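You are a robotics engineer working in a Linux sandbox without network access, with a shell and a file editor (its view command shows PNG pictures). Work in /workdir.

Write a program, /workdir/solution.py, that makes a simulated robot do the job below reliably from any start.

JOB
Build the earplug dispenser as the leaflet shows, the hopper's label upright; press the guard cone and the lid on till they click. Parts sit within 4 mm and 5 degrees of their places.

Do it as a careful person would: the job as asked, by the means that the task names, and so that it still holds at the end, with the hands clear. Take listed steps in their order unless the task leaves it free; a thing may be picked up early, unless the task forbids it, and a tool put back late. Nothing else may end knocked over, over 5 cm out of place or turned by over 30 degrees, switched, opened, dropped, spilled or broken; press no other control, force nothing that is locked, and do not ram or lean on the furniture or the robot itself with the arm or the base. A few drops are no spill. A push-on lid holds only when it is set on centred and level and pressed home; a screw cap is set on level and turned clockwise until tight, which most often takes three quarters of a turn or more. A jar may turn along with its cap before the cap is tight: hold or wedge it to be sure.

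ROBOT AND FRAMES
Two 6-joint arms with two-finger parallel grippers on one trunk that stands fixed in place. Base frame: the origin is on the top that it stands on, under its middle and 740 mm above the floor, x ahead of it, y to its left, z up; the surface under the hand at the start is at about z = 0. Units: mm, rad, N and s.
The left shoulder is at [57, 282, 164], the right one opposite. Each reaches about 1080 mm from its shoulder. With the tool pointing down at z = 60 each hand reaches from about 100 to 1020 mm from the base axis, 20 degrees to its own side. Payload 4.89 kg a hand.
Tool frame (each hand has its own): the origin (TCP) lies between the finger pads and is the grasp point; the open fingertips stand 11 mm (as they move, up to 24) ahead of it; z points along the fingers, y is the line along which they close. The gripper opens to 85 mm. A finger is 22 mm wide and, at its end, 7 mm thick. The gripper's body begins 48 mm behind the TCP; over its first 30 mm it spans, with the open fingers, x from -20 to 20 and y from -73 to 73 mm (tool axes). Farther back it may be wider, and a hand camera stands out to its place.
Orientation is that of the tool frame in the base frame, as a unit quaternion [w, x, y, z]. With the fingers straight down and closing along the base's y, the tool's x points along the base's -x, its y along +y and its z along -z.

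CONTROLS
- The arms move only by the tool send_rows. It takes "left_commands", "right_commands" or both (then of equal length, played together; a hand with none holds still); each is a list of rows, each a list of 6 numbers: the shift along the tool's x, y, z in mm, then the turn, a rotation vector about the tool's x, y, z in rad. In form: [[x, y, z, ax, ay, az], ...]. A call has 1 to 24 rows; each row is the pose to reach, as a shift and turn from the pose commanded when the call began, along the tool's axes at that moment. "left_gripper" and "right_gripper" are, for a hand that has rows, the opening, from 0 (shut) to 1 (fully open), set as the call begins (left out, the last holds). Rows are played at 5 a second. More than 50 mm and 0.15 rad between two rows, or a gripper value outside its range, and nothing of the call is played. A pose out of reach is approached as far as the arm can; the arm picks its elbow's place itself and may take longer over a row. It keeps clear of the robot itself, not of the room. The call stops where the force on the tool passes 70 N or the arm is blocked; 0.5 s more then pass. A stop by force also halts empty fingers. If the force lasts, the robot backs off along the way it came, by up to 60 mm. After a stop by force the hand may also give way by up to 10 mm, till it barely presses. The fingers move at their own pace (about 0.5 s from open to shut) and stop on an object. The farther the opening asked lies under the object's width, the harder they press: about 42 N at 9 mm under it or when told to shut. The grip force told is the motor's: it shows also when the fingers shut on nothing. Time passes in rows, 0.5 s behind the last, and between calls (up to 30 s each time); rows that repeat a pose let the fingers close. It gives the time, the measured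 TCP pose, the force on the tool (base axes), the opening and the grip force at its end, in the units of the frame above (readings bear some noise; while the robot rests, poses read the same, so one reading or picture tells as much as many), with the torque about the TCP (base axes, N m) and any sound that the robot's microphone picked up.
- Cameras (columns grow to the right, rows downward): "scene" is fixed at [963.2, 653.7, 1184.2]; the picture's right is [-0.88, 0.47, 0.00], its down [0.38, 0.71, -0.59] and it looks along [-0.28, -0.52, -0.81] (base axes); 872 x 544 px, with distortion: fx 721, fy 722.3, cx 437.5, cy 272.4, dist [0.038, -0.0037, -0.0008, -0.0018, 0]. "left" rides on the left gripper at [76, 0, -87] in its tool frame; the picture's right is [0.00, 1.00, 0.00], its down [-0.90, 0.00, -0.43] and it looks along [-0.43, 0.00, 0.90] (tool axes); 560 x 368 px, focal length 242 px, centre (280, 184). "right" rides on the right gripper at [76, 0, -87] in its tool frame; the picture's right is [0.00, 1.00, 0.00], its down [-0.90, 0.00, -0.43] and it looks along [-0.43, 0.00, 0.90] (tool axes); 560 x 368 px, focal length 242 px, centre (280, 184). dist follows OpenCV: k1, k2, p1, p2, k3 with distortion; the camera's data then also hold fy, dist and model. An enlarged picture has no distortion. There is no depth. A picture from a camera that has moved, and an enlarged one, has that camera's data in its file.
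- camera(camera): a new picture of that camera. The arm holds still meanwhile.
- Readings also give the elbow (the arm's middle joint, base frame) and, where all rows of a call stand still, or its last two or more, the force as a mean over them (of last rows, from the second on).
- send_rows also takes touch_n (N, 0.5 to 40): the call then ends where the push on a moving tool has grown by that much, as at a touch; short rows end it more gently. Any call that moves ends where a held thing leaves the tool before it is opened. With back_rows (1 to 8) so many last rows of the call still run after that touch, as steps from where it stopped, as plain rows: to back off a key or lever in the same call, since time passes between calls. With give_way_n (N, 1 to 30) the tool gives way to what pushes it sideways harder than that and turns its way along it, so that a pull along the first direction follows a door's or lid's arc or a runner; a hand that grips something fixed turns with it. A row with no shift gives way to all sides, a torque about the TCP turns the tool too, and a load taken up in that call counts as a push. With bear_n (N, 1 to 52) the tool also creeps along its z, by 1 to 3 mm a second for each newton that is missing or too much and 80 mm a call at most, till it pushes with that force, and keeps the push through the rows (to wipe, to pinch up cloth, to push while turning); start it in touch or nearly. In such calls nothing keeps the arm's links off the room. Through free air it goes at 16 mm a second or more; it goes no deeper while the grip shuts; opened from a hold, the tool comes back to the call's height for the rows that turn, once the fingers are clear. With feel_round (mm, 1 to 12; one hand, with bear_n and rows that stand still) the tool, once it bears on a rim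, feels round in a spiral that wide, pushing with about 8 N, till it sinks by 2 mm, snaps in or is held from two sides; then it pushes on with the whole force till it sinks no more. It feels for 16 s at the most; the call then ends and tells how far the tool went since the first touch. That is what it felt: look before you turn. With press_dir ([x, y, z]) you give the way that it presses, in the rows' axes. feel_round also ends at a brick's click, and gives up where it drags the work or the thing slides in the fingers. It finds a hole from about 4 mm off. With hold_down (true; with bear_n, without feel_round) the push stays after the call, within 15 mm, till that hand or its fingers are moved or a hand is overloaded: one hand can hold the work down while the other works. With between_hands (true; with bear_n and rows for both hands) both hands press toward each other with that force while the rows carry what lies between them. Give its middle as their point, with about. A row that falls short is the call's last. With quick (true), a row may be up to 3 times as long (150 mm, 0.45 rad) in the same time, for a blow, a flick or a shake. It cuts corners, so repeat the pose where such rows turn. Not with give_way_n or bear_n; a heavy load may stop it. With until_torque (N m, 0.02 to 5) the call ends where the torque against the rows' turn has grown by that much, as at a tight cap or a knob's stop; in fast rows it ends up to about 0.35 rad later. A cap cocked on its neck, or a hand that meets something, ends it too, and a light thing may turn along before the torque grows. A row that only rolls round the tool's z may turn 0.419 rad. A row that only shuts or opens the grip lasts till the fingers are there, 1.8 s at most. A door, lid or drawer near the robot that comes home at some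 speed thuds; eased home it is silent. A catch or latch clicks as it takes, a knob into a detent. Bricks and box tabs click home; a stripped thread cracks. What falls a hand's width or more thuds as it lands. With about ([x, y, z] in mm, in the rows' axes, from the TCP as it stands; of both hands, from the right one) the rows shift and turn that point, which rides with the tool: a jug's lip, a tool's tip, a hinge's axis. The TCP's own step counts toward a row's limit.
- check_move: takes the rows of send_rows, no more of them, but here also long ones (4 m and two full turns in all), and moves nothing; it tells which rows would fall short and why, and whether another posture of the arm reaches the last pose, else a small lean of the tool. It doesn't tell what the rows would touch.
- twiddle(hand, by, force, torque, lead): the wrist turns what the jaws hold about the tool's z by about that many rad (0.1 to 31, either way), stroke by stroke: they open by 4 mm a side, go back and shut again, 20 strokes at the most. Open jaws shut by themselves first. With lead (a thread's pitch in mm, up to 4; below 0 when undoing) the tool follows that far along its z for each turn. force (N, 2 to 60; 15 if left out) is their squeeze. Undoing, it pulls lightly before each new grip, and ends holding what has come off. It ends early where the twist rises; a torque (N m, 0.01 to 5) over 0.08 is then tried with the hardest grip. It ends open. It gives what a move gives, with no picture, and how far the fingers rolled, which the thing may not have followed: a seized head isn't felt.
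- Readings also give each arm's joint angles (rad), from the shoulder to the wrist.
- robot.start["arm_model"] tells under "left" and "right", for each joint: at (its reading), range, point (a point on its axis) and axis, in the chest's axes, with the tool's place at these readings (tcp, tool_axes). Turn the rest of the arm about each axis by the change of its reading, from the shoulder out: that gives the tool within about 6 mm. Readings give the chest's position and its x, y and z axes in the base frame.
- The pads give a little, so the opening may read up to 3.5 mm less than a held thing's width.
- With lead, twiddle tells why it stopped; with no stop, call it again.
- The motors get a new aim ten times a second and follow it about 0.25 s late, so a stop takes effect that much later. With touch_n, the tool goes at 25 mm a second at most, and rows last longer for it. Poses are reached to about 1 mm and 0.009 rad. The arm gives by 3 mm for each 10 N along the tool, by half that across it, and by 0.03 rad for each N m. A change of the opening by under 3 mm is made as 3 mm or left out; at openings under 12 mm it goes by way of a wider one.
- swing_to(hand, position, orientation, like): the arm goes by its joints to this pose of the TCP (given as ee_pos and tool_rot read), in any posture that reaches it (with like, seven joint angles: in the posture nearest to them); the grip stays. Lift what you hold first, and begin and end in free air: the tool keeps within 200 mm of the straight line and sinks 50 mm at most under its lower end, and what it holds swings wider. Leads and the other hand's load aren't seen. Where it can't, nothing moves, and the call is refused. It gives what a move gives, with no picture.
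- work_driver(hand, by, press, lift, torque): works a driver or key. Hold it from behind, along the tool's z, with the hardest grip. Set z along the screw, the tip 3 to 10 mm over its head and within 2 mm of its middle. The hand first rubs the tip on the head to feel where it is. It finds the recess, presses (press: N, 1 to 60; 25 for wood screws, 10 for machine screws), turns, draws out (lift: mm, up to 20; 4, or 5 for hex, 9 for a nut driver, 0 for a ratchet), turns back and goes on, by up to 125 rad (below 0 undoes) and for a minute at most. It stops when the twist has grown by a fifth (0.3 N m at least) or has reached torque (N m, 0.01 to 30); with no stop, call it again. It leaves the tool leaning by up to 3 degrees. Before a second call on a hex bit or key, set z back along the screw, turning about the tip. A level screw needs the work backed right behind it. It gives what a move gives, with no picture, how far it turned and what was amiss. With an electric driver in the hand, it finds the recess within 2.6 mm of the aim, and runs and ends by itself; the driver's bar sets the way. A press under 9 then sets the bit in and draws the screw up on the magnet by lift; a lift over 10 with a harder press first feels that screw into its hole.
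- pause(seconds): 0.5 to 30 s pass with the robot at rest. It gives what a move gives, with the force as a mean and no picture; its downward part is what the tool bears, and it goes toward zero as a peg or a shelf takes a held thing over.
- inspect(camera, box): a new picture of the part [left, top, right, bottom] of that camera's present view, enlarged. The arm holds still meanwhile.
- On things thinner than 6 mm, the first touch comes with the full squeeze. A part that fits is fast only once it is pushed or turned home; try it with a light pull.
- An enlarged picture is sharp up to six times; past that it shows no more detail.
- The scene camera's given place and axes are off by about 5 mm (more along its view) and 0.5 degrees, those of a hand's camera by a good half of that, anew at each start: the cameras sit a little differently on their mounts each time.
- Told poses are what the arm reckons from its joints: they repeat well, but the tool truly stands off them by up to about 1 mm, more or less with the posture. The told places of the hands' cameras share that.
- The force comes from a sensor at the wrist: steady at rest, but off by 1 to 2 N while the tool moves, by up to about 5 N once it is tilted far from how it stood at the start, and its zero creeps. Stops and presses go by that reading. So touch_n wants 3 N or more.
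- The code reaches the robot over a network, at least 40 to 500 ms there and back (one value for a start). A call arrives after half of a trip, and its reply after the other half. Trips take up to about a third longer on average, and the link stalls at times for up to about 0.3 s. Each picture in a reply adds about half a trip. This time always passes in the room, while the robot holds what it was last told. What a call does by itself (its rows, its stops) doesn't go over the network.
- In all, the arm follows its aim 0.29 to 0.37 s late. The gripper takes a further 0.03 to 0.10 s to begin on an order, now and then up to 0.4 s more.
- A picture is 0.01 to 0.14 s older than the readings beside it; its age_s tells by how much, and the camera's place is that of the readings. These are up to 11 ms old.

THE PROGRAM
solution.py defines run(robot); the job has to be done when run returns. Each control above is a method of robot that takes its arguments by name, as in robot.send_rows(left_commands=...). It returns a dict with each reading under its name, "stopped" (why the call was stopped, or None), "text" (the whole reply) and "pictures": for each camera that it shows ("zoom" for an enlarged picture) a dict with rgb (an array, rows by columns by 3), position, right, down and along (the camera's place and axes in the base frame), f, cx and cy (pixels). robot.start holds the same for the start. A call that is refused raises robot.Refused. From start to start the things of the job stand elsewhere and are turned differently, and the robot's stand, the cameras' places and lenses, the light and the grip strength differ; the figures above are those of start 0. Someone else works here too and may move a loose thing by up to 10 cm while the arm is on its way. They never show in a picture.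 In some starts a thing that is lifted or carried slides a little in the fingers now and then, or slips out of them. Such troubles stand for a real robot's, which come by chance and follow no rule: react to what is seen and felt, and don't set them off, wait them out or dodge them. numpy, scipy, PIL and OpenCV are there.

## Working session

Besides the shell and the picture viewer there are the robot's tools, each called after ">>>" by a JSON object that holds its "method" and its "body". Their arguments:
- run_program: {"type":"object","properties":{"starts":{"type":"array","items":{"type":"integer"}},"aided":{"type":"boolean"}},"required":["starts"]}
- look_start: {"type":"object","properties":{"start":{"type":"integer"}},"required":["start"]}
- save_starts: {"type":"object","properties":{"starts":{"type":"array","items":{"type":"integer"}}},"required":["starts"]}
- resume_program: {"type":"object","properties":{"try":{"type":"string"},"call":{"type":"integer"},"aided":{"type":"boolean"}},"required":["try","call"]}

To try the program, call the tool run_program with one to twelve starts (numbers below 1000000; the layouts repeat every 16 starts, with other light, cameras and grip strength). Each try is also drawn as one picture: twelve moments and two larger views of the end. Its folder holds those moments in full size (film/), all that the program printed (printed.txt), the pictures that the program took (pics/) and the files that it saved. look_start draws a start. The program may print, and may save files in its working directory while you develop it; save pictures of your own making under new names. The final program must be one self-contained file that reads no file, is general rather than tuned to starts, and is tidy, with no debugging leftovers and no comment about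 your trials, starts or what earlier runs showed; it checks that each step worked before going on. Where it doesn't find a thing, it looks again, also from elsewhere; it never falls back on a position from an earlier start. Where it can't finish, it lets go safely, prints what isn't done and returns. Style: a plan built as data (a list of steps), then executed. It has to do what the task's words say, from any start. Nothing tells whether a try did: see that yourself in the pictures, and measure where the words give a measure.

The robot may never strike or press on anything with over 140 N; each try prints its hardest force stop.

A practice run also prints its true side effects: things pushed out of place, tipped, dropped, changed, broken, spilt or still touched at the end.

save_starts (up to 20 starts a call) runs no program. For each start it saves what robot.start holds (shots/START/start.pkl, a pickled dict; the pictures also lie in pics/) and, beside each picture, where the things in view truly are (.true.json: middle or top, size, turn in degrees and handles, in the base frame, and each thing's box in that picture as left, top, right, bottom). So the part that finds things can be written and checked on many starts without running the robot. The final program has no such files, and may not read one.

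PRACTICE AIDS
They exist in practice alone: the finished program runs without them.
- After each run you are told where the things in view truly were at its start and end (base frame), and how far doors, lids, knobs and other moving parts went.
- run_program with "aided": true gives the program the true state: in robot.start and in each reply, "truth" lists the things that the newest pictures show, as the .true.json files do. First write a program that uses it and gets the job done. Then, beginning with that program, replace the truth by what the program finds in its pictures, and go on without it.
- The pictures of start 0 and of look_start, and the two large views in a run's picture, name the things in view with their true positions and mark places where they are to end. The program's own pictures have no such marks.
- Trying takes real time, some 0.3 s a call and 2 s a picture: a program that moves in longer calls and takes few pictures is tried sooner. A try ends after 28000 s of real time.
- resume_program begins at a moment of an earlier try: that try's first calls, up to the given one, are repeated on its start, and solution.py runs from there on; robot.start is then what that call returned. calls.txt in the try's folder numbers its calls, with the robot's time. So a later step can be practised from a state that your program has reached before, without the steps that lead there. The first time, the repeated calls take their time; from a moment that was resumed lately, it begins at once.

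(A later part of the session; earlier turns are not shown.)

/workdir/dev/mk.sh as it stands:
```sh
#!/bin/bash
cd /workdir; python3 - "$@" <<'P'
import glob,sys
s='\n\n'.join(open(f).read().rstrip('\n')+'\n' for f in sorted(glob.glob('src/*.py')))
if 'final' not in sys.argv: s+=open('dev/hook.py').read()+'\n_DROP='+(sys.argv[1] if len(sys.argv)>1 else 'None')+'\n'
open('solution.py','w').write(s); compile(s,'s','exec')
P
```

```bash
cd /workdir && cat src/4_arm.py
```

```text
# ------------------------------------------------------------------------------------- arms

FULL_OPENING = 85.0


def camera_pose(picture):
    result = pose(picture["position"])
    axes = np.column_stack([picture["right"], picture["down"], picture["along"]])
    result[:3, :3] = Rotation.from_matrix(axes).as_matrix()
    return result


class Arm:
    """One arm with its gripper and camera."""

    def __init__(self, robot, side):
        self.robot, self.side = robot, side
        self.sign = 1 if side == "left" else -1
        self.reading = robot.start
        self.lens = robot.start["pictures"][side]
        self.mount = inv(self.tool) @ camera_pose(self.lens)
        self.heard = ""

    @property
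    def tool(self):
        w, x, y, z = self.reading[self.side + "_tool_rot"]
        turn = Rotation.from_quat([x, y, z, w]).as_rotvec()
        return pose(self.reading[self.side + "_ee_pos"], turn)

    @property
    def position(self):
        return self.tool[:3, 3]

    @property
    def opening(self):
        return self.reading[self.side + "_opening"]

    def call(self, control, **arguments):
        """Use one of the robot's controls, and keep what its reply tells of sounds."""
        reply = getattr(self.robot, control)(**arguments)
        self.heard += reply["text"]
        return reply

    def send(self, rows, opening=None, **options):
        """Play rows; returns why they were stopped, or None."""
        options[self.side + "_commands"] = np.round(rows, 5).tolist()
        if opening is not None:
            options[self.side + "_gripper"] = float(np.clip(opening / FULL_OPENING, 0, 1))
        self.reading = self.call("send_rows", **options)
        return self.reading["stopped"]

    def move(self, target, step=35.0, opening=None, rest=2, **options):
        """Go straight to a pose, by at most step a row; returns why it was stopped, or None."""
        while True:
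            way = twist(inv(self.tool) @ target)
            count = max(1, int(np.ceil(max(norm(way[:3]) / step, norm(way[3:]) / 0.12))))
            shares = np.arange(1, count + 1) / count
            if step > 10 and count > 1:
                shares = np.r_[0.4 / count, shares[:-1], 1 - 0.4 / count, 1]
            shares = np.r_[shares, np.ones(rest)]
            stopped = self.send(np.outer(shares[:24], way), opening, **options)
            if stopped or shares[:24][-1] == 1:
                return stopped

    def grip(self, opening):
        return self.send(np.zeros((3, 6)), opening)

    def rest(self):
        self.reading = self.call("pause", seconds=0.5)

    def look(self, points=None):
        """A picture, enlarged to hold just these points if there are any."""
        if points is None:
            picture = self.call("camera", camera=self.side)["pictures"][self.side]
        else:
            local = apply(inv(self.tool @ self.mount), points)
            pixels = local[:, :2] / np.maximum(local[:, 2:], 20) * self.lens["f"]
            pixels += (self.lens["cx"], self.lens["cy"])
            size = np.array(self.lens["rgb"].shape[1::-1])
            share = np.clip(np.max(np.ptp(pixels, axis=0) / size), 0.2, 1.0)
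            corner = np.clip((pixels.min(axis=0) + pixels.max(axis=0) - share * size) / 2,
                             0, (1 - share) * size)
            box = [int(v) for v in (*corner, *(corner + share * size))]
            picture = self.call("inspect", camera=self.side, box=box)["pictures"]["zoom"]
        return View(picture, self.tool @ self.mount, self.tool, self.opening)


def hull(shape, place, margin):
    """Points round a shape, to frame it in a picture."""
    points = [(body.at[0] + x, body.at[1] + y, z + rise)
              for body in shape.bodies for radius, z, _ in body.outline
              for x, y in spaced(radius + margin, 8) for rise in (-margin / 2, margin / 2)]
    return apply(place, points)
```

```bash
cd /workdir && head -c 29000 src/5_job.py
```

```text
# ------------------------------------------------------------------------------------- plan

@dataclass
class Grip:
    height: float           # of the fingertips over the part's origin
    width: float
    offset: float = 0.0     # from the part's axis, along the line of closing

    @property
    def opening(self):
        return self.width + 26

    def frame(self, turn):
        """The tool's pose in the part's frame."""
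        tcp = (0, self.offset, self.height + fingertip(self.width))
        return upright((0, 0, 0), turn) @ tool_at(tcp)


@dataclass
class Step:
    """One part to put on another."""
    shape: Shape
    base: Shape
    seat: tuple             # where the part's origin goes, in the base's frame
    depth: float            # how far the two slide into each other
    slack: float            # how high over its seat the part may seem to be when it is home
    grip: Grip
    clicks: bool = False


PLAN = [
    Step(DISH, FOOT, (0, 0, 14.2), 3, 1.8, Grip(10, 58)),
    *[Step(LEG, FOOT, (*socket, 14.2), 22, 4, Grip(50, 12)) for socket in SOCKETS],
    Step(HOUSING, FOOT, (0, 0, 88.2), 16, 3, Grip(24, 8)),
    Step(WHEEL, HOUSING, (0, 0, 16.3), 39, 3, Grip(15, 22)),
    Step(CONE, HOUSING, (0, 0, 44.3), 11, 5, Grip(13.5, 18), clicks=True),
    Step(HOPPER, HOUSING, (0, 0, 29.8), 14, 3, Grip(65, 2.5, 40.75)),
    Step(LID, HOPPER, (0, 0, 88), 7, 4, Grip(15, 26), clicks=True),
]


# -------------------------------------------------------------------------------------- job

TRAY_FLOOR = 4.0
HEADROOM = 22.0                 # kept over things while travelling
GLIMPSED, SEEN = 0.25, 0.35     # the scores that make a guess and a sighting
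OFF_SEAT, ASKEW = 2.5, 0.05     # a part that is farther off its seat is put in anew
ATTEMPTS = 5
CLICK, SLIP = "snap", "left the"    # in the robot's words
WORKPLACE = (340, -540), (700, 540)
LOOKOUTS = [(490, 0, 300), (490, -290, 300), (490, 290, 300),
            (580, -150, 260), (580, 150, 260), (560, -420, 260), (560, 420, 260)]
TURNS = np.arange(-np.pi, np.pi, np.pi / 18)


class Mishap(Exception):
    """Something went wrong that another attempt may put right."""


class Stuck(Exception):
    """The job cannot go on."""


@dataclass(eq=False)
class Part:
    shape: Shape
    place: np.ndarray = None
    built: bool = False
    fell_from: float = 0.0  # after a fall, the height under which it must be

    @property
    def top(self):
        return self.place[2, 3] + self.shape.height


@dataclass
class Load:
    """A part in the fingers."""
    arm: Arm
    part: Part
    hold: np.ndarray        # the part's pose in the tool's frame
    width: float
    source: np.ndarray      # where it was taken from


def crowding(tool, opening, parts):
    """How far the hand and its camera's line of sight intrude on the room round these parts."""
    sight_line = np.linspace((76, 0, -87), (20, 0, 10), 20)
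    blocks = (*gripper_blocks(opening), CAMERA)
    points = apply(tool, np.vstack([sight_line, *(block.points() for block in blocks)]))
    gaps = [points[:, 2] - TRAY_FLOOR]
    for part in parts:
        local = apply(inv(part.place), points)
        for body in part.shape.bodies:
            radius, top, _ = np.max(body.outline, axis=0)
            gaps.append(np.maximum(norm(local[:, :2] - body.at, axis=1) - radius,
                                   abs(local[:, 2] - top / 2) - top / 2))
    return np.square(np.clip(8 - np.array(gaps), 0, None)).sum()


def levelled(place, limit=0.035):
    """A pose without its lean, if that is no more than a picture's error."""
    return upright(place[:3, 3], yaw_of(place)) if tilt_of(place) < limit else place


class Job:
    def __init__(self, robot):
        self.left, self.right = self.arms = Arm(robot, "left"), Arm(robot, "right")
        self.foot = Part(FOOT, built=True)
        self.parts = [self.foot, *(Part(step.shape) for step in PLAN)]
        self.load = None

    def around(self, part):
        return [p for p in self.parts if p is not part and p.place is not None]

    def cover(self, part):
        """What may hide a part, as shapes with their poses."""
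        return [(p.shape, p.place) for p in self.around(part) if apart(p.place, part.place) < 170]

    def arm_for(self, point):
        middle = 0 if self.foot.place is None else self.foot.place[1, 3] / 2
        return self.left if point[1] > middle else self.right

    def load_of(self, arm):
        return self.load if self.load and self.load.arm is arm else None

    # ---- moving

    def move(self, arm, target, **options):
        """A straight move that keeps track of the held part; returns whether it touched."""
        start = arm.position
        stopped = arm.move(target, **options)
        self.feel_grip(arm)
        if stopped and "touch_n" not in options:
            back = start - arm.position
            arm.move(pose(back * 40 / max(40, norm(back))) @ arm.tool)
            raise Mishap(f"the {arm.side} arm met something")
        return bool(stopped)

    def feel_grip(self, arm):
        """Follow the held part with the hand, and notice if it is gone."""
        load = self.load_of(arm)
        if load:
            part = load.part
            part.place = arm.tool @ load.hold
            if arm.opening < load.width - 2.5 or SLIP in (arm.reading["stopped"] or ""):
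                part.fell_from, self.load = part.top + 15, None
                if apart(part.place, load.source) < 15:
                    part.place = load.source
                arm.grip(load.width + 10)
                raise Mishap("it slipped out of the fingers")

    def highest(self, places, but):
        """The height of the things near some places."""
        return max([30.0, *(p.top for p in self.around(but) if
                            norm(places - p.place[:2, 3], axis=1).min() < p.shape.radius + 130)])

    def clear_level(self, arm, start, goal):
        """The TCP's height at which the hand and its load pass over everything near a way."""
        load = self.load_of(arm)
        top = self.highest(np.linspace(start[:2], goal[:2], 12), load and load.part)
        tallest = TRAY_FLOOR + HOPPER.height
        unseen = [tallest if p.place is None else p.fell_from for p in self.parts]
        return max(top, *unseen) + HEADROOM + max(25.0, load.hold[2, 3] if load else 0)

    def cross(self, arm, target, opening=None):
        """Go up, across and down to a pose; only empty fingers take the opening."""
        opening = None if self.load_of(arm) else opening
        level = self.clear_level(arm, arm.position, target[:3, 3])
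        if apart(arm.tool, target) < 6:
            level = min(level, max(arm.position[2], target[2, 3]))
        if level > arm.position[2] + 1:
            self.move(arm, raised(arm.tool, level - arm.position[2]), rest=0)
        above = max(0.0, level - target[2, 3])
        self.move(arm, raised(target, above), opening=opening, rest=3 if above < 1 else 0)
        if above >= 1 and self.move(arm, target, step=5, touch_n=8, rest=3):
            self.move(arm, raised(arm.tool, 20))
            raise Mishap("the hand met something on its way down")

    def park(self, arm):
        place = (490, 300 * arm.sign, 300)
        if norm(arm.position - place) > 10:
            self.cross(arm, tool_at(place), FULL_OPENING)

    def travel(self, arm, target, opening=None):
        """Cross to a pose, with the other arm out of the way."""
        self.park(self.right if arm is self.left else self.left)
        self.cross(arm, target, opening)

    def roomiest(self, tools, opening, part):
        """Of some tool poses, the one that leaves most room and turns the wrist least."""
        return min((tool for tool in tools if abs(tool_yaw(tool)) < 1.5),
                   key=lambda t: crowding(t, opening, self.around(part)) + 30 * tool_yaw(t) ** 2)

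    # ---- looking

    def put(self, part, place):
        """Note a part's pose; what is built moves as one."""
        if part.built and part.place is not None:
            shift = footing(place) @ inv(footing(part.place))
            for other in self.parts:
                if other.built:
                    other.place = shift @ other.place
        else:
            part.place = place

    def sight(self, arm, part, reach, rises=(0,), least=SEEN):
        """Measure a part near where it is believed to be; returns whether it is there."""
        view, cover = arm.look(hull(part.shape, part.place, reach + 5)), self.cover(part)
        if part.fell_from:
            self.blot_others(part, view)
        freedom = STANDING if part.built or part.shape is LEG else LEANING
        score, place = track(part.shape, part.place, view, freedom, cover, reach, rises)
        if part.shape is LEG:
            rack = raised(footing(part.place), TRAY_FLOOR)
            racked, rack = track(RACKED_LEG, rack, view, STANDING, cover, reach)
            if min(racked, view.score(RACK, rack, [(LEG, rack)])) > SEEN:
                score, place = track(LEG, rack, view, STANDING, [(RACK, rack)], 1)
        if part.shape is HOPPER and not part.built:
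            overturned = place @ pose((0, 0, HOPPER.height), (np.pi, 0, 0))
            if view.score(HOPPER, overturned, cover) > max(score + 0.05, SEEN):
                raise Stuck("the hopper stands with its label upside down")
        if score > least:
            self.put(part, place)
        return score > least

    def blot_others(self, part, view):
        """Keep the other parts in a picture from being taken for this one."""
        for other in self.around(part):
            cover = [(s, place) for s, place in self.cover(other) if place is not part.place]
            if not other.built:
                score, place = track(other.shape, other.place, view, STANDING, cover, 8)
                if score > SEEN:
                    view.blot(other.shape, place, cover)
            elif not part.built:
                view.blot(other.shape, other.place, cover)

    def spot(self, part, view):
        """Where a wide picture suggests that a part is, likeliest first."""
        self.blot_others(part, view)
        level, yaw = (0 if part.built else TRAY_FLOOR), 0
        if part.built and part.place is not None:
            level, yaw = part.place[2, 3], yaw_of(part.place)
        below = upright((*view.tool[:2, 3], 0), yaw)
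        cover = [(self.load.part.shape, self.load.part.place)] if self.load else []
        found = [pair for shape in [part.shape] + [RACKED_LEG] * (part.shape is LEG)
                 for pair in candidates(shape, view, [raised(below, level)], 200, cover, 5)]
        if part.fell_from:
            levels = np.arange(2, self.highest(below[None, :2, 3], part) + 10, 8)
            found += candidates(part.shape, view, [raised(below, z) for z in levels], 80,
                                count=6, leaning=True)
        return [place for score, place in sorted(found, key=lambda pair: -pair[0])
                if score > GLIMPSED and (np.clip(place[:2, 3], *WORKPLACE) == place[:2, 3]).all()]

    def guesses(self, part):
        """Places where a part may be, from ever more points of view."""
        lookouts = list(LOOKOUTS)
        if part.place is not None:
            x, y = part.place[:2, 3]
            lookouts.sort(key=lambda lookout: np.hypot(lookout[0] - x, lookout[1] - y))
            lookouts.insert(0, (max(x, 420), y, self.highest(np.array([(x, y)]), part) + 140))
            yield part.place
        for lookout in lookouts:
            arm = self.load.arm if self.load else self.arm_for(lookout)
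            level = max(lookout[2], self.clear_level(arm, lookout, lookout))
            self.travel(arm, tool_at((*lookout[:2], level)), FULL_OPENING)
            yield from self.spot(part, arm.look())[:2]
        raise Stuck(f"the {part.shape.name} is not to be seen")

    def survey(self):
        """Note where the loose parts stand, sharing out what is seen among them."""
        loose, found = self.parts[1:], []
        for arm in self.arms:
            self.park(arm)
            view, middle = arm.look(), upright((540, arm.position[1], TRAY_FLOOR))
            for shape in dict.fromkeys(part.shape for part in loose):
                found += [(score, place, shape) for score, place in
                          candidates(RACKED_LEG if shape is LEG else shape, view, [middle], 200)]
        spots, offers = [], {}
        for score, place, shape in sorted(found, key=lambda offer: -offer[0]):
            near = [k for k, spot in enumerate(spots) if apart(spot, place) < 25]
            if score > GLIMPSED:
                offers.setdefault((shape, (near or [len(spots)])[0]), (score, place))
                spots += [] if near else [place]
        table = [[offers.get((part.shape, k), (0, None)) for k in range(len(spots))]
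                 for part in loose]
        scores = np.array([[score for score, _ in row] for row in table])
        for row, column in zip(*linear_sum_assignment(scores, maximize=True)):
            loose[row].place = table[row][column][1]

    def calibrate(self, arm):
        """Learn how a hand's camera sits on its mount, from three views of the bare foot."""
        for guess in self.guesses(self.foot):
            views = []
            for yaw, height in ((0, 200), (1.3, 140), (-1.3, 140)):
                self.travel(arm, tool_at((*guess[:2, 3], height), yaw), FULL_OPENING)
                view = arm.look(hull(FOOT, guess, 14))
                score, seen = track(FOOT, guess, view, LEANING, (), 12, np.linspace(-5, 5, 5))
                if score < SEEN:
                    break
                views.append((view, seen))
            else:
                mount, foot = calibrate(arm.mount, views, footing(guess))
                if min(view.score(FOOT, foot) for view, _ in views) > SEEN:
                    arm.mount, self.foot.place = mount, footing(foot)
                    return

    # ---- handling

    def best_grip(self, step, part):
        """The tool's pose in a part's frame that leaves most room."""
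        place = levelled(part.place)
        tools = [place @ step.grip.frame(turn - yaw_of(place)) for turn in TURNS]
        return inv(place) @ self.roomiest(tools, step.grip.opening, part)

    def reach_for(self, step, part):
        """Find a part and put the open fingers round it; returns the arm."""
        for guess in self.guesses(part):
            part.place, arm = guess, self.arm_for(guess[:3, 3])
            tool = guess @ self.best_grip(step, part)
            level = max(self.clear_level(arm, tool[:3, 3], tool[:3, 3]), part.top + 65)
            self.travel(arm, tool_at((*tool[:2, 3], level), tool_yaw(tool)), step.grip.opening)
            rises, least = (range(-12, 13, 4), GLIMPSED) if part.fell_from else ((-4, 0), SEEN)
            if not self.sight(arm, part, 10, rises, least):
                continue
            grip = self.best_grip(step, part)
            tool = levelled(part.place) @ grip
            self.move(arm, raised(tool, arm.position[2] - tool[2, 3]), rest=0)
            if (self.move(arm, tool, step=5, touch_n=6, rest=3)
                    or not self.sight(arm, part, 4, least=GLIMPSED)):
                self.move(arm, raised(arm.tool, 30))
                continue
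            tool = levelled(part.place) @ grip
            if norm(tool[:3, 3] - arm.position) > 1.0:
                self.move(arm, tool)
            return arm

    def pick_up(self, step, part):
        arm = self.reach_for(step, part)
        arm.grip(0)
        if abs(arm.opening - step.grip.width) > 3.5 or arm.opening < 1:
            arm.grip(step.grip.opening)
            raise Mishap("the fingers did not close on it")
        place, part.fell_from = levelled(part.place), 0.0
        self.load = Load(arm, part, inv(arm.tool) @ place, arm.opening, place)
        self.move(arm, raised(arm.tool, 30), step=10, rest=3)
        self.check_hold()

    def check_hold(self):
        """Measure the part in the fingers; returns how far its origin has moved there."""
        arm, part = self.load.arm, self.load.part
        hulls = [hull(part.shape, raised(part.place, rise), 12) for rise in (0, -10)]
        view = arm.look(np.vstack(hulls))
        score, place = track_held(part.shape, self.load.hold, view)
        if score < GLIMPSED:
            arm.rest()
            self.feel_grip(arm)
            return np.inf
        moved = norm(place[:3, 3] - part.place[:3, 3])
        part.place, self.load.hold = place, inv(arm.tool) @ place
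        return moved

    def carry(self, place, **options):
        """Move the held part straight to a pose; returns whether it touched."""
        return self.move(self.load.arm, place @ inv(self.load.hold), **options)

    def line_up(self, step, base):
        """Bring the held part to just over its place; returns its pose when seated."""
        load, fold = self.load, step.shape.fold
        turns = 2 * np.pi * np.arange(fold) / fold if fold else TURNS
        for guess in self.guesses(base):
            self.put(base, guess)
            tools = [base.place @ upright(step.seat, turn) @ inv(load.hold) for turn in turns]
            tool = self.roomiest(tools, step.grip.width + 10, load.part)
            seat = inv(base.place) @ tool @ load.hold
            self.travel(load.arm, raised(tool, step.depth + 35))
            self.check_hold()
            if self.sight(load.arm, base, 6):
                break
        goal = base.place @ seat
        for _ in range(4):
            self.carry(raised(goal, step.depth + 6), step=8, rest=3)
            if self.check_hold() < 1.0:
                break
        return goal

    def is_home(self, step, goal):
        return abs(self.load.part.place[2, 3] - goal[2, 3]) < step.slack

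    def insert(self, step, base):
        """Lower the held part into its seat, and press it home if it clicks; returns its pose."""
        arm = self.load.arm
        for attempt in range(ATTEMPTS):
            goal = self.line_up(step, base)
            touched = self.carry(raised(goal, -7), step=1.5, touch_n=8)
            if attempt and touched and not self.is_home(step, goal):
                arm.send(np.zeros((4, 6)), bear_n=10, feel_round=4)
                self.feel_grip(arm)
            if self.is_home(step, goal) and (not step.clicks or self.press(arm)):
                return goal
            self.move(arm, raised(arm.tool, step.depth + 20), step=10)
        raise Stuck(f"the {step.shape.name} does not go home")

    def press(self, arm):
        """Push ever harder till there is a click; returns whether there was one."""
        for force in (30, 40, 50):
            if not self.has_clicked():
                arm.send(np.zeros((8, 6)), bear_n=force)
                self.feel_grip(arm)
        return self.has_clicked()

    def has_clicked(self):
        return any(CLICK in arm.heard for arm in self.arms)

    def let_go(self):
        """Open gently and rise clear; returns the arm."""
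        load, self.load = self.load, None
        for play in (4, 11):
            load.arm.grip(load.width + play)
        self.move(load.arm, raised(load.arm.tool, 30), step=10, rest=0)
        self.move(load.arm, raised(load.arm.tool, 30), rest=3)
        return load.arm

    def check_seat(self, arm, step, part, goal):
        """Look whether a part that was let go sits where it should."""
        view = arm.look(hull(part.shape, goal, 12))
        score, part.place = track(part.shape, goal, view, LEANING, self.cover(part))
        error = inv(goal) @ part.place
        shift = apply(error, part.shape.middle) - part.shape.middle
        angle = norm(rotvec(error)) if part.shape.fold else tilt_of(error)
        seated = norm(shift[:2]) < OFF_SEAT and shift[2] < step.slack and angle < ASKEW
        if score < GLIMPSED or not (seated or step.clicks):
            raise Mishap("it did not stay in its seat")
        part.place, part.built = goal, True

    def carry_out(self, step, part):
        """Do one step of the plan, anew after a mishap."""
        base = next(p for p in self.parts if p.shape is step.base)
        self.left.heard = self.right.heard = ""
        for _ in range(ATTEMPTS):
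            try:
                if not self.load:
                    self.pick_up(step, part)
                goal = self.insert(step, base)
                self.check_seat(self.let_go(), step, part, goal)
                return
            except Mishap as mishap:
                print(f"The {step.shape.name}: {mishap}.")
                seat = base.place @ pose(step.seat)
                if part.fell_from and apart(seat, part.place) < 15:
                    part.place = upright(seat[:3, 3], yaw_of(part.place))
        raise Stuck(f"the {step.shape.name} could not be put in")

    def build(self):
        self.survey()
        for arm in self.arms:
            self.calibrate(arm)
        for step, part in zip(PLAN, self.parts[1:]):
            self.carry_out(step, part)

    def put_back(self):
        """Lower a part that is still held onto the place it came from, and let go."""
        if self.load:
            arm, tool = self.load.arm, self.load.source @ inv(self.load.hold)
            level = self.clear_level(arm, arm.position, tool[:3, 3])
            self.travel(arm, raised(tool, level - tool[2, 3]))
            self.move(arm, raised(tool, -7), step=3, touch_n=6)
            self.let_go()

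    def withdraw(self):
        for arm in sorted(self.arms, key=lambda arm: arm.position[2]):
            self.park(arm)


def run(robot):
    job = Job(robot)
    for stage, failure in ((job.build, "The build is not finished"),
                           (job.put_back, "A part is not put back"),
                           (job.withdraw, "The hands are not clear")):
        try:
            stage()
        except (Stuck, Mishap, robot.Refused) as trouble:
            print(f"{failure}: {trouble}.")
    missing = ", ".join(part.shape.name for part in job.parts if not part.built)
    print(f"Not put in: {missing}." if missing else "The dispenser is built.")
```

```bash
cd /workdir && dev/mk.sh final && diff solution.py dev/solution_v2.txt && echo same && cat dev/hook.py dev/sum.sh dev/rep.py dev/leaf.py dev/clear2.py
```

```text
same


# ---- development hook (not part of the final program)
import pickle as _pk, time as _time, traceback as _tb
_LOG={'views':[],'fits':[]}
_TR={'clock':0}
_vinit=View.__init__
def _vi(self,picture,camera,tool,opening):
    _vinit(self,picture,camera,tool,opening); self.idx=len(_LOG['views']); _TR['view']=self.idx
    _LOG['views'].append(dict(f=picture['f'],cx=picture['cx'],cy=picture['cy'],camera=camera,tool=tool,opening=opening,sum=int(np.asarray(picture['rgb']).astype(np.int64).sum()),truth=_TR.get('t'),call=_TR.get('n')))
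View.__init__=_vi
def _nm(s): return next((k for k,v in globals().items() if v is s and k.isupper()),None) or s.name
def _show(T): return '%s t%s y%.1f'%(np.round(T[:3,3],1).tolist(),np.round(np.degrees(T[:2,2]),1).tolist(),np.degrees(yaw_of(T)))
def _truth(name):
    key=name.split()[-1]
    return ' | '.join('%s t%s y%s'%([int(v) for v in x['centre']],x['tilt'],int(x['yaw'])) for x in _TR.get('t') or [] if x['name'].split()[-1]==key)
_OUT=open('trace.txt','w')
_print=print
def _p(*a): _print('%5.0f #%d'%(_TR['clock'],_TR.get('n',0)),*a,file=_OUT,flush=True)
def print(*a): _p('PRINT',*a); _print(*a)
_track=track; _held=track_held; _cands=candidates; _cal=calibrate
def track(shape,expected,view,*a,**k):
    out=_track(shape,expected,view,*a,**k); others=a[1] if len(a)>1 else k.get('others',())
    if not _TR.get('quiet'):
        _LOG['fits'].append(dict(view=view.idx,shape=_nm(shape),place=expected,out=out[1],others=[(_nm(s),p) for s,p in others]))
        _p('   v%d'%view.idx,shape.name,'%.2f'%out[0],_show(out[1]),'moved %.1f'%norm(out[1][:3,3]-expected[:3,3]),'   TRUE',_truth(shape.name))
    return out
def track_held(shape,hold,view,*a,**k):
    out=_held(shape,hold,view,*a,**k)
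    _LOG['fits'].append(dict(view=view.idx,shape=_nm(shape),place=view.tool@hold,out=out[1],others=[],hold=hold))
    ch=twist(inv(view.tool)@out[1]@inv(hold))
    _p('   v%d held'%view.idx,shape.name,'%.2f'%out[0],_show(out[1]),'change',ch[:3].round(1).tolist(),np.degrees(ch[3:]).round(1).tolist(),'   TRUE',_truth(shape.name))
    return out
def candidates(shape,view,*a,**k):
    _TR['quiet']=1; out=_cands(shape,view,*a,**k); _TR['quiet']=0
    for s,p in out[:1]: _LOG['fits'].append(dict(view=view.idx,shape=_nm(shape),place=p,out=p,others=[]))
    if out and out[0][0]>.2: _p('   v%d cands'%view.idx,shape.name,[(round(s,2),p[:3,3].round().astype(int).tolist(),int(np.degrees(tilt_of(p)))) for s,p in out[:3] if s>.2])
    return out
def calibrate(mount,views,foot):
    m,f=_cal(mount,views,foot); _p('   mount',twist(inv(mount)@m).round(4).tolist(),_show(f),[round(v.score(FOOT,f),2) for v,_ in views]); return m,f
def _wrap(name):
    f=getattr(Job,name)
    def g(self,*a,**k):
        _TR['job']=self
        if name=='carry_out': _p('==',a[0].shape.name)
        out=f(self,*a,**k)
        if name=='is_home': _p('   is_home',out,_show(inv(a[1])@self.load.part.place))
        if name=='line_up' and _DROP and _DROP.get('miss') and _TR.setdefault('missed',[]).count(self.load.part)<_DROP['miss'][0] and self.load.part.shape.name in _DROP['miss'][2]:
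            _TR['missed'].append(self.load.part); ang=_TR['rng'].uniform(0,6.28); out=pose(_DROP['miss'][1]*np.array([np.cos(ang),np.sin(ang),0]))@out
            self.carry(raised(out,a[0].depth+6)); _p('      ! forced miss',self.load.part.shape.name)
        return out
    setattr(Job,name,g)
for _n in ('carry_out','is_home','line_up'): _wrap(_n)
_blot=Job.blot_others
def _b(*a):
    _TR['quiet']=1; _blot(*a); _TR['quiet']=0
Job.blot_others=_b
class _Spy:
    def __init__(s,r): s._r=r; s.start=r.start; s.Refused=r.Refused
    def __getattr__(s,n):
        f=getattr(s._r,n)
        def g(**k):
            j=_TR.get('job'); rep=None
            if _DROP and n=='send_rows' and j and j.load and j.load.part.shape.name in _DROP['shapes'] and j.load.part not in _TR.setdefault('dropped',[]) and len(_TR['dropped'])<_DROP['most']:
                if _TR.get('dl') is not j.load: _TR['dl']=j.load; _TR['dk']=int(_TR['rng'].choice(_DROP['calls']))
                _TR['dk']-=1
                key=j.load.arm.side+'_commands'
                if _TR['dk']==0 and key in k:
                    _TR['dropped'].append(j.load.part); rows=k[key]; cut=int(_TR['rng'].integers(1,len(rows)+1)); gk=j.load.arm.side+'_gripper'
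                    r1=f(**{**k,key:rows[:cut]}); r2=f(**{key:[[0]*6]*4,gk:min(1,(j.load.width+5)/85)}); rep=f(**{key:[[0]*6]*4,gk:0}); _TR['n']+=2; rep['text']+=r1['text']+r2['text']
                    _p('      ! forced drop at',np.round(rep[j.load.arm.side+'_ee_pos']).tolist(),'row',cut,'of',len(rows))
                    _TR['t']=rep.get('truth') or _TR['t']; _p('      ! now',j.load.part.shape.name,_truth(j.load.part.shape.name))
            rep=rep or f(**k); _TR['n']=_TR.get('n',0)+1
            if rep.get('truth'): _TR['t']=rep['truth']
            _TR['clock']=rep.get('clock',_TR['clock'])
            for l in rep['text'].split('\n'):
                if any(w in l for w in ('leant','sound','heard','left the','blocked','slip','felt','feel')) or (l.startswith('stopped') and 'as much as was asked' not in l): _p('      !',n,l[:220])
            j=_TR.get('job')
            if j and j.load and rep.get('truth') and n=='send_rows':
                side=j.load.arm.side; w,x,y,z=rep[side+'_tool_rot']; T=pose(rep[side+'_ee_pos'],Rotation.from_quat([x,y,z,w]).as_rotvec())
                c=[t for t in rep['truth'] if t['name'].split()[-1]==j.load.part.shape.name.split()[-1]]
                if c:
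                    t=min(c,key=lambda t:norm(np.array(t['centre'])-T[:3,3])); h=apply(inv(T),t['centre'])
                    old=_TR.get('h')
                    if old and old[0] is j.load.part and (norm(h-old[1])>1.6 or abs(t['tilt']-old[2])>2): _p('      ~ true in-hand change',(h-old[1]).round(1).tolist(),'tilt',t['tilt'],'open',rep[side+'_opening'],'at',t['centre']); old=None
                    if not old or old[0] is not j.load.part: _TR['h']=(j.load.part,h,t['tilt'])
            elif j and not j.load: _TR['h']=None
            return rep
        return g
_run=run
def run(robot):
    _TR['t']=robot.start.get('truth'); _TR['rng']=np.random.default_rng(int(np.asarray(robot.start['pictures']['left']['rgb']).astype(np.int64).sum()))
    try: _run(_Spy(robot))
    except Exception: print(_tb.format_exc())
    finally: _p('end, cpu %.0f'%_time.process_time()); _pk.dump(_LOG,open('log.pkl','wb'))

def _scatter(self):
    """dev: drop every leg somewhere on its way and take pictures"""
    self.survey(); self.calibrate(self.right); self.left.mount=self.left.mount
    self.carry_out(PLAN[0],self.parts[1])
    for step,part in zip(PLAN[1:4],self.parts[2:5]):
        try:
            self.pick_up(step,part); self.insert(step,self.foot); self.let_go(); part.built=True
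        except Mishap as m:
            x,y=part.place[:2,3]
            self.travel(self.right,tool_at((max(x,420),y,240)),85); v=self.right.look(); _p('   scatter view',v.idx,_truth('leg'))
    for p in LOOKOUTS[:2]:
        self.travel(self.right,tool_at(p),85); v=self.right.look(); _p('   scatter view',v.idx,_truth('leg'))
_build=Job.build
Job.build=lambda self: (_scatter if _DROP and _DROP.get('scatter') else _build)(self)
#!/bin/bash
# summary of the traces of a run
for d in /workdir/runs/$1_start*; do echo "## $(basename $d)"; grep -E "PRINT|~ true|!|end, cpu|Traceback" $d/trace.txt | grep -v "heard: snap" | grep -v "is built" | cut -c1-170; 
awk '/ v[0-9]+ / && !/cands/ {for(i=5;i<=8;i++) if ($i ~ /^-?0\.[0-9][0-9]$/) { if ($i<0.42) print "LOW " substr($0,1,150); break}}' $d/trace.txt; done
import glob, pickle, json, sys, os
import numpy as np, cv2
from PIL import Image
exec(''.join(open(f).read() for f in sorted(glob.glob('/workdir/src/[1-4]*.py'))))
np.set_printoptions(suppress=True,linewidth=200,precision=3)
class Run:
    def __init__(s,n):
        s.dir=glob.glob('/workdir/runs/%03d_start%s'%(int(str(n).split(':')[0]),(str(n)+':*').split(':')[1]))[0]; s.log=pickle.load(open(s.dir+'/log.pkl','rb')); s.fits=s.log['fits']; s.files=None
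    def file(s,i):
        if s.files is None: s.files={int(np.asarray(Image.open(f).convert('RGB')).astype(np.int64).sum()):f for f in glob.glob(s.dir+'/pics/*.png')}
        return s.files[s.log['views'][i]['sum']]
    def view(s,i):
        d=s.log['views'][i]; v=View(dict(rgb=np.asarray(Image.open(s.file(i)).convert('RGB')),f=d['f'],cx=d['cx'],cy=d['cy']),d['camera'],d['tool'],d['opening']); v.idx=i; return v
    def others(s,f): return [(globals()[n],p) for n,p in f['others']]
def overlay(v,items,k=1.5,text=''):
    im=(255*(v.rgb/255.)**.6).astype('u1'); im=cv2.resize(im,None,fx=k,fy=k,interpolation=cv2.INTER_CUBIC)
    for shape,place,others in items:
        o=v.outline(shape,place,others); px,nr=o.pixels,o.normals; ok=v.inside(px); px,nr=px[ok],nr[ok]
        if not len(px): continue
        off,cl=v.nearest_edges(px,nr,2)
        for p,o,c in zip((px+.5)*k-.5,off,cl): cv2.circle(im,(int(p[0]*8),int(p[1]*8)),9,(0,255,0) if c>.4 and abs(o)<.8 else (255,0,0),-1,cv2.LINE_AA,3)
    cv2.putText(im,text,(4,14),0,.5,(255,255,0),1)
    return im
def sheet(ims,out='/workdir/view/a.png',cols=2):
    h=max(i.shape[0] for i in ims); w=max(i.shape[1] for i in ims)
    ims=[cv2.copyMakeBorder(i,0,h-i.shape[0],0,w-i.shape[1],0) for i in ims]
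    while len(ims)%cols: ims.append(np.zeros_like(ims[0]))
    Image.fromarray(np.vstack([np.hstack(ims[i:i+cols]) for i in range(0,len(ims),cols)])).save(out)
def show(T): return '%s tilt %s yaw %.1f'%(np.round(T[:3,3],2).tolist(),np.round(np.degrees(T[:2,2]),2).tolist(),np.degrees(yaw_of(T)))
if __name__=='__main__':
    r=Run(sys.argv[1]); ims=[]
    for i in map(int,sys.argv[2:]):
        v=r.view(i); last={}
        for f in r.fits:
            if f['view']==i: last[f['shape']]=f
        ims.append(overlay(v,[(globals()[f['shape']],f['out'],r.others(f)) for f in last.values()],1.5 if len(sys.argv)<7 else 1.0,str(i)))
    sheet(ims,cols=2 if len(ims)<5 else 3)
import json,glob,numpy as np,cv2
from PIL import Image
yaw=np.radians(87); u=np.array([np.cos(yaw),np.sin(yaw),0]); fw=np.array([np.sin(yaw),-np.cos(yaw),0])
c=np.array([189,-82,133.]); a=np.arctan2(265,190); v=np.cos(a)*fw-np.sin(a)*np.array([0,0,1.])
k=7; W,H=440*k,340*k
X,Y=np.meshgrid((np.arange(W)-W/2)/k,(np.arange(H)-H/2)/k)
P=(c+X[...,None]*u+Y[...,None]*v).astype('f4'); out=np.zeros((H,W,3),'u1')
for f in sorted(glob.glob('runs/002_start0/pics/0*zoom.json'))[1:]:
    j=json.load(open(f)); im=np.asarray(Image.open(f[:-4]+'png').convert('RGB')); d=P-np.array(j['position'],'f4')
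    z=d@np.array(j['along'],'f4'); x=d@np.array(j['right'],'f4')/z*j['f']+j['cx']; y=d@np.array(j['down'],'f4')/z*j['f']+j['cy']
    ok=(x>2)&(y>2)&(x<im.shape[1]-3)&(y<im.shape[0]-3); r=cv2.remap(im,x.astype('f4'),y.astype('f4'),cv2.INTER_CUBIC); out[ok]=r[ok]
out=(255*(out/255.)**.6).astype('u1')
Image.fromarray(out).save('view/leafr.png'); Image.fromarray(out[300:1800,0:1700]).save('view/a.png')
import numpy as np, json
exec(open('dev/clear.py').read().split("print(ik")[0])
def ik2(h,p,zdir):
    s=1 if h=='right' else -1
    p=np.array(p,float)*[1,s,1]; zd=np.array(zdir)*[1,s,1]
    w=p-242*zd
    d=w[:2]-[60,-420]; L=np.hypot(*d); q1=np.arctan2(d[1],d[0])-np.arcsin(133/L)
    u=np.array([np.cos(q1),np.sin(q1),0]); n=np.array([-np.sin(q1),np.cos(q1),0])
    k=np.cross(zd,n); k/=np.linalg.norm(k); k*=np.sign(k@u)
    w1=w-100*k-[60,-420,164]; r=w1@u; z=w1[2]; D=np.hypot(r,z)
    q2=np.arctan2(r,z)-np.arccos((425**2+D*D-392**2)/(2*425*D))
    a=np.array([60,-420,164])+138*n; b=a+425*(np.sin(q2)*u+[0,0,np.cos(q2)])
    a[1]*=s; b[1]*=s
    return q1,q2,a,b
def cl(h,p,zd,lf):
    q1,q2,a,b=ik2(h,p,zd); y=np.radians(lf[2]); u=np.array([np.cos(y),np.sin(y),0]); n=np.array([np.sin(y),-np.cos(y),0])
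    E=np.array([lf[0],lf[1],265])-38*n+np.linspace(-210,210,43)[:,None]*u
    A=a+np.linspace(0,1,44)[:,None]*(b-a)
    return np.linalg.norm(E[:,None]-A[None],axis=2).min()-57
def zd(t,az): t,az=np.radians([t,az]); return [np.sin(t)*np.cos(az),np.sin(t)*np.sin(az),-np.cos(t)]
print(ik2('right',[480.3,-70.1,301.5],zd(60,180))[:2])
for nm,p,lf in (('3',(613,-438,80),(195,-71,80)),('3',(606,-318,80),(195,-71,80)),('3 dish',(521,-305,25),(195,-71,80)),('3 hous',(466,-411,50),(195,-71,80)),('1',(597,-468,80),(216,-62,80)),('1 place',(680,-88,90),(216,-62,80)),('6 wheel',(577,-286,35),(189,-37,81)),('6 cone',(520,-385,35),(189,-37,81))):
    print(nm,p,'vertical',round(cl('right',p,zd(0,0),lf)))
    for t in (15,30,45): print('   tilt',t,[(az,round(cl('right',p,zd(t,az),lf))) for az in (0,-30,-60,-90,-120,-180,90,45)])
```

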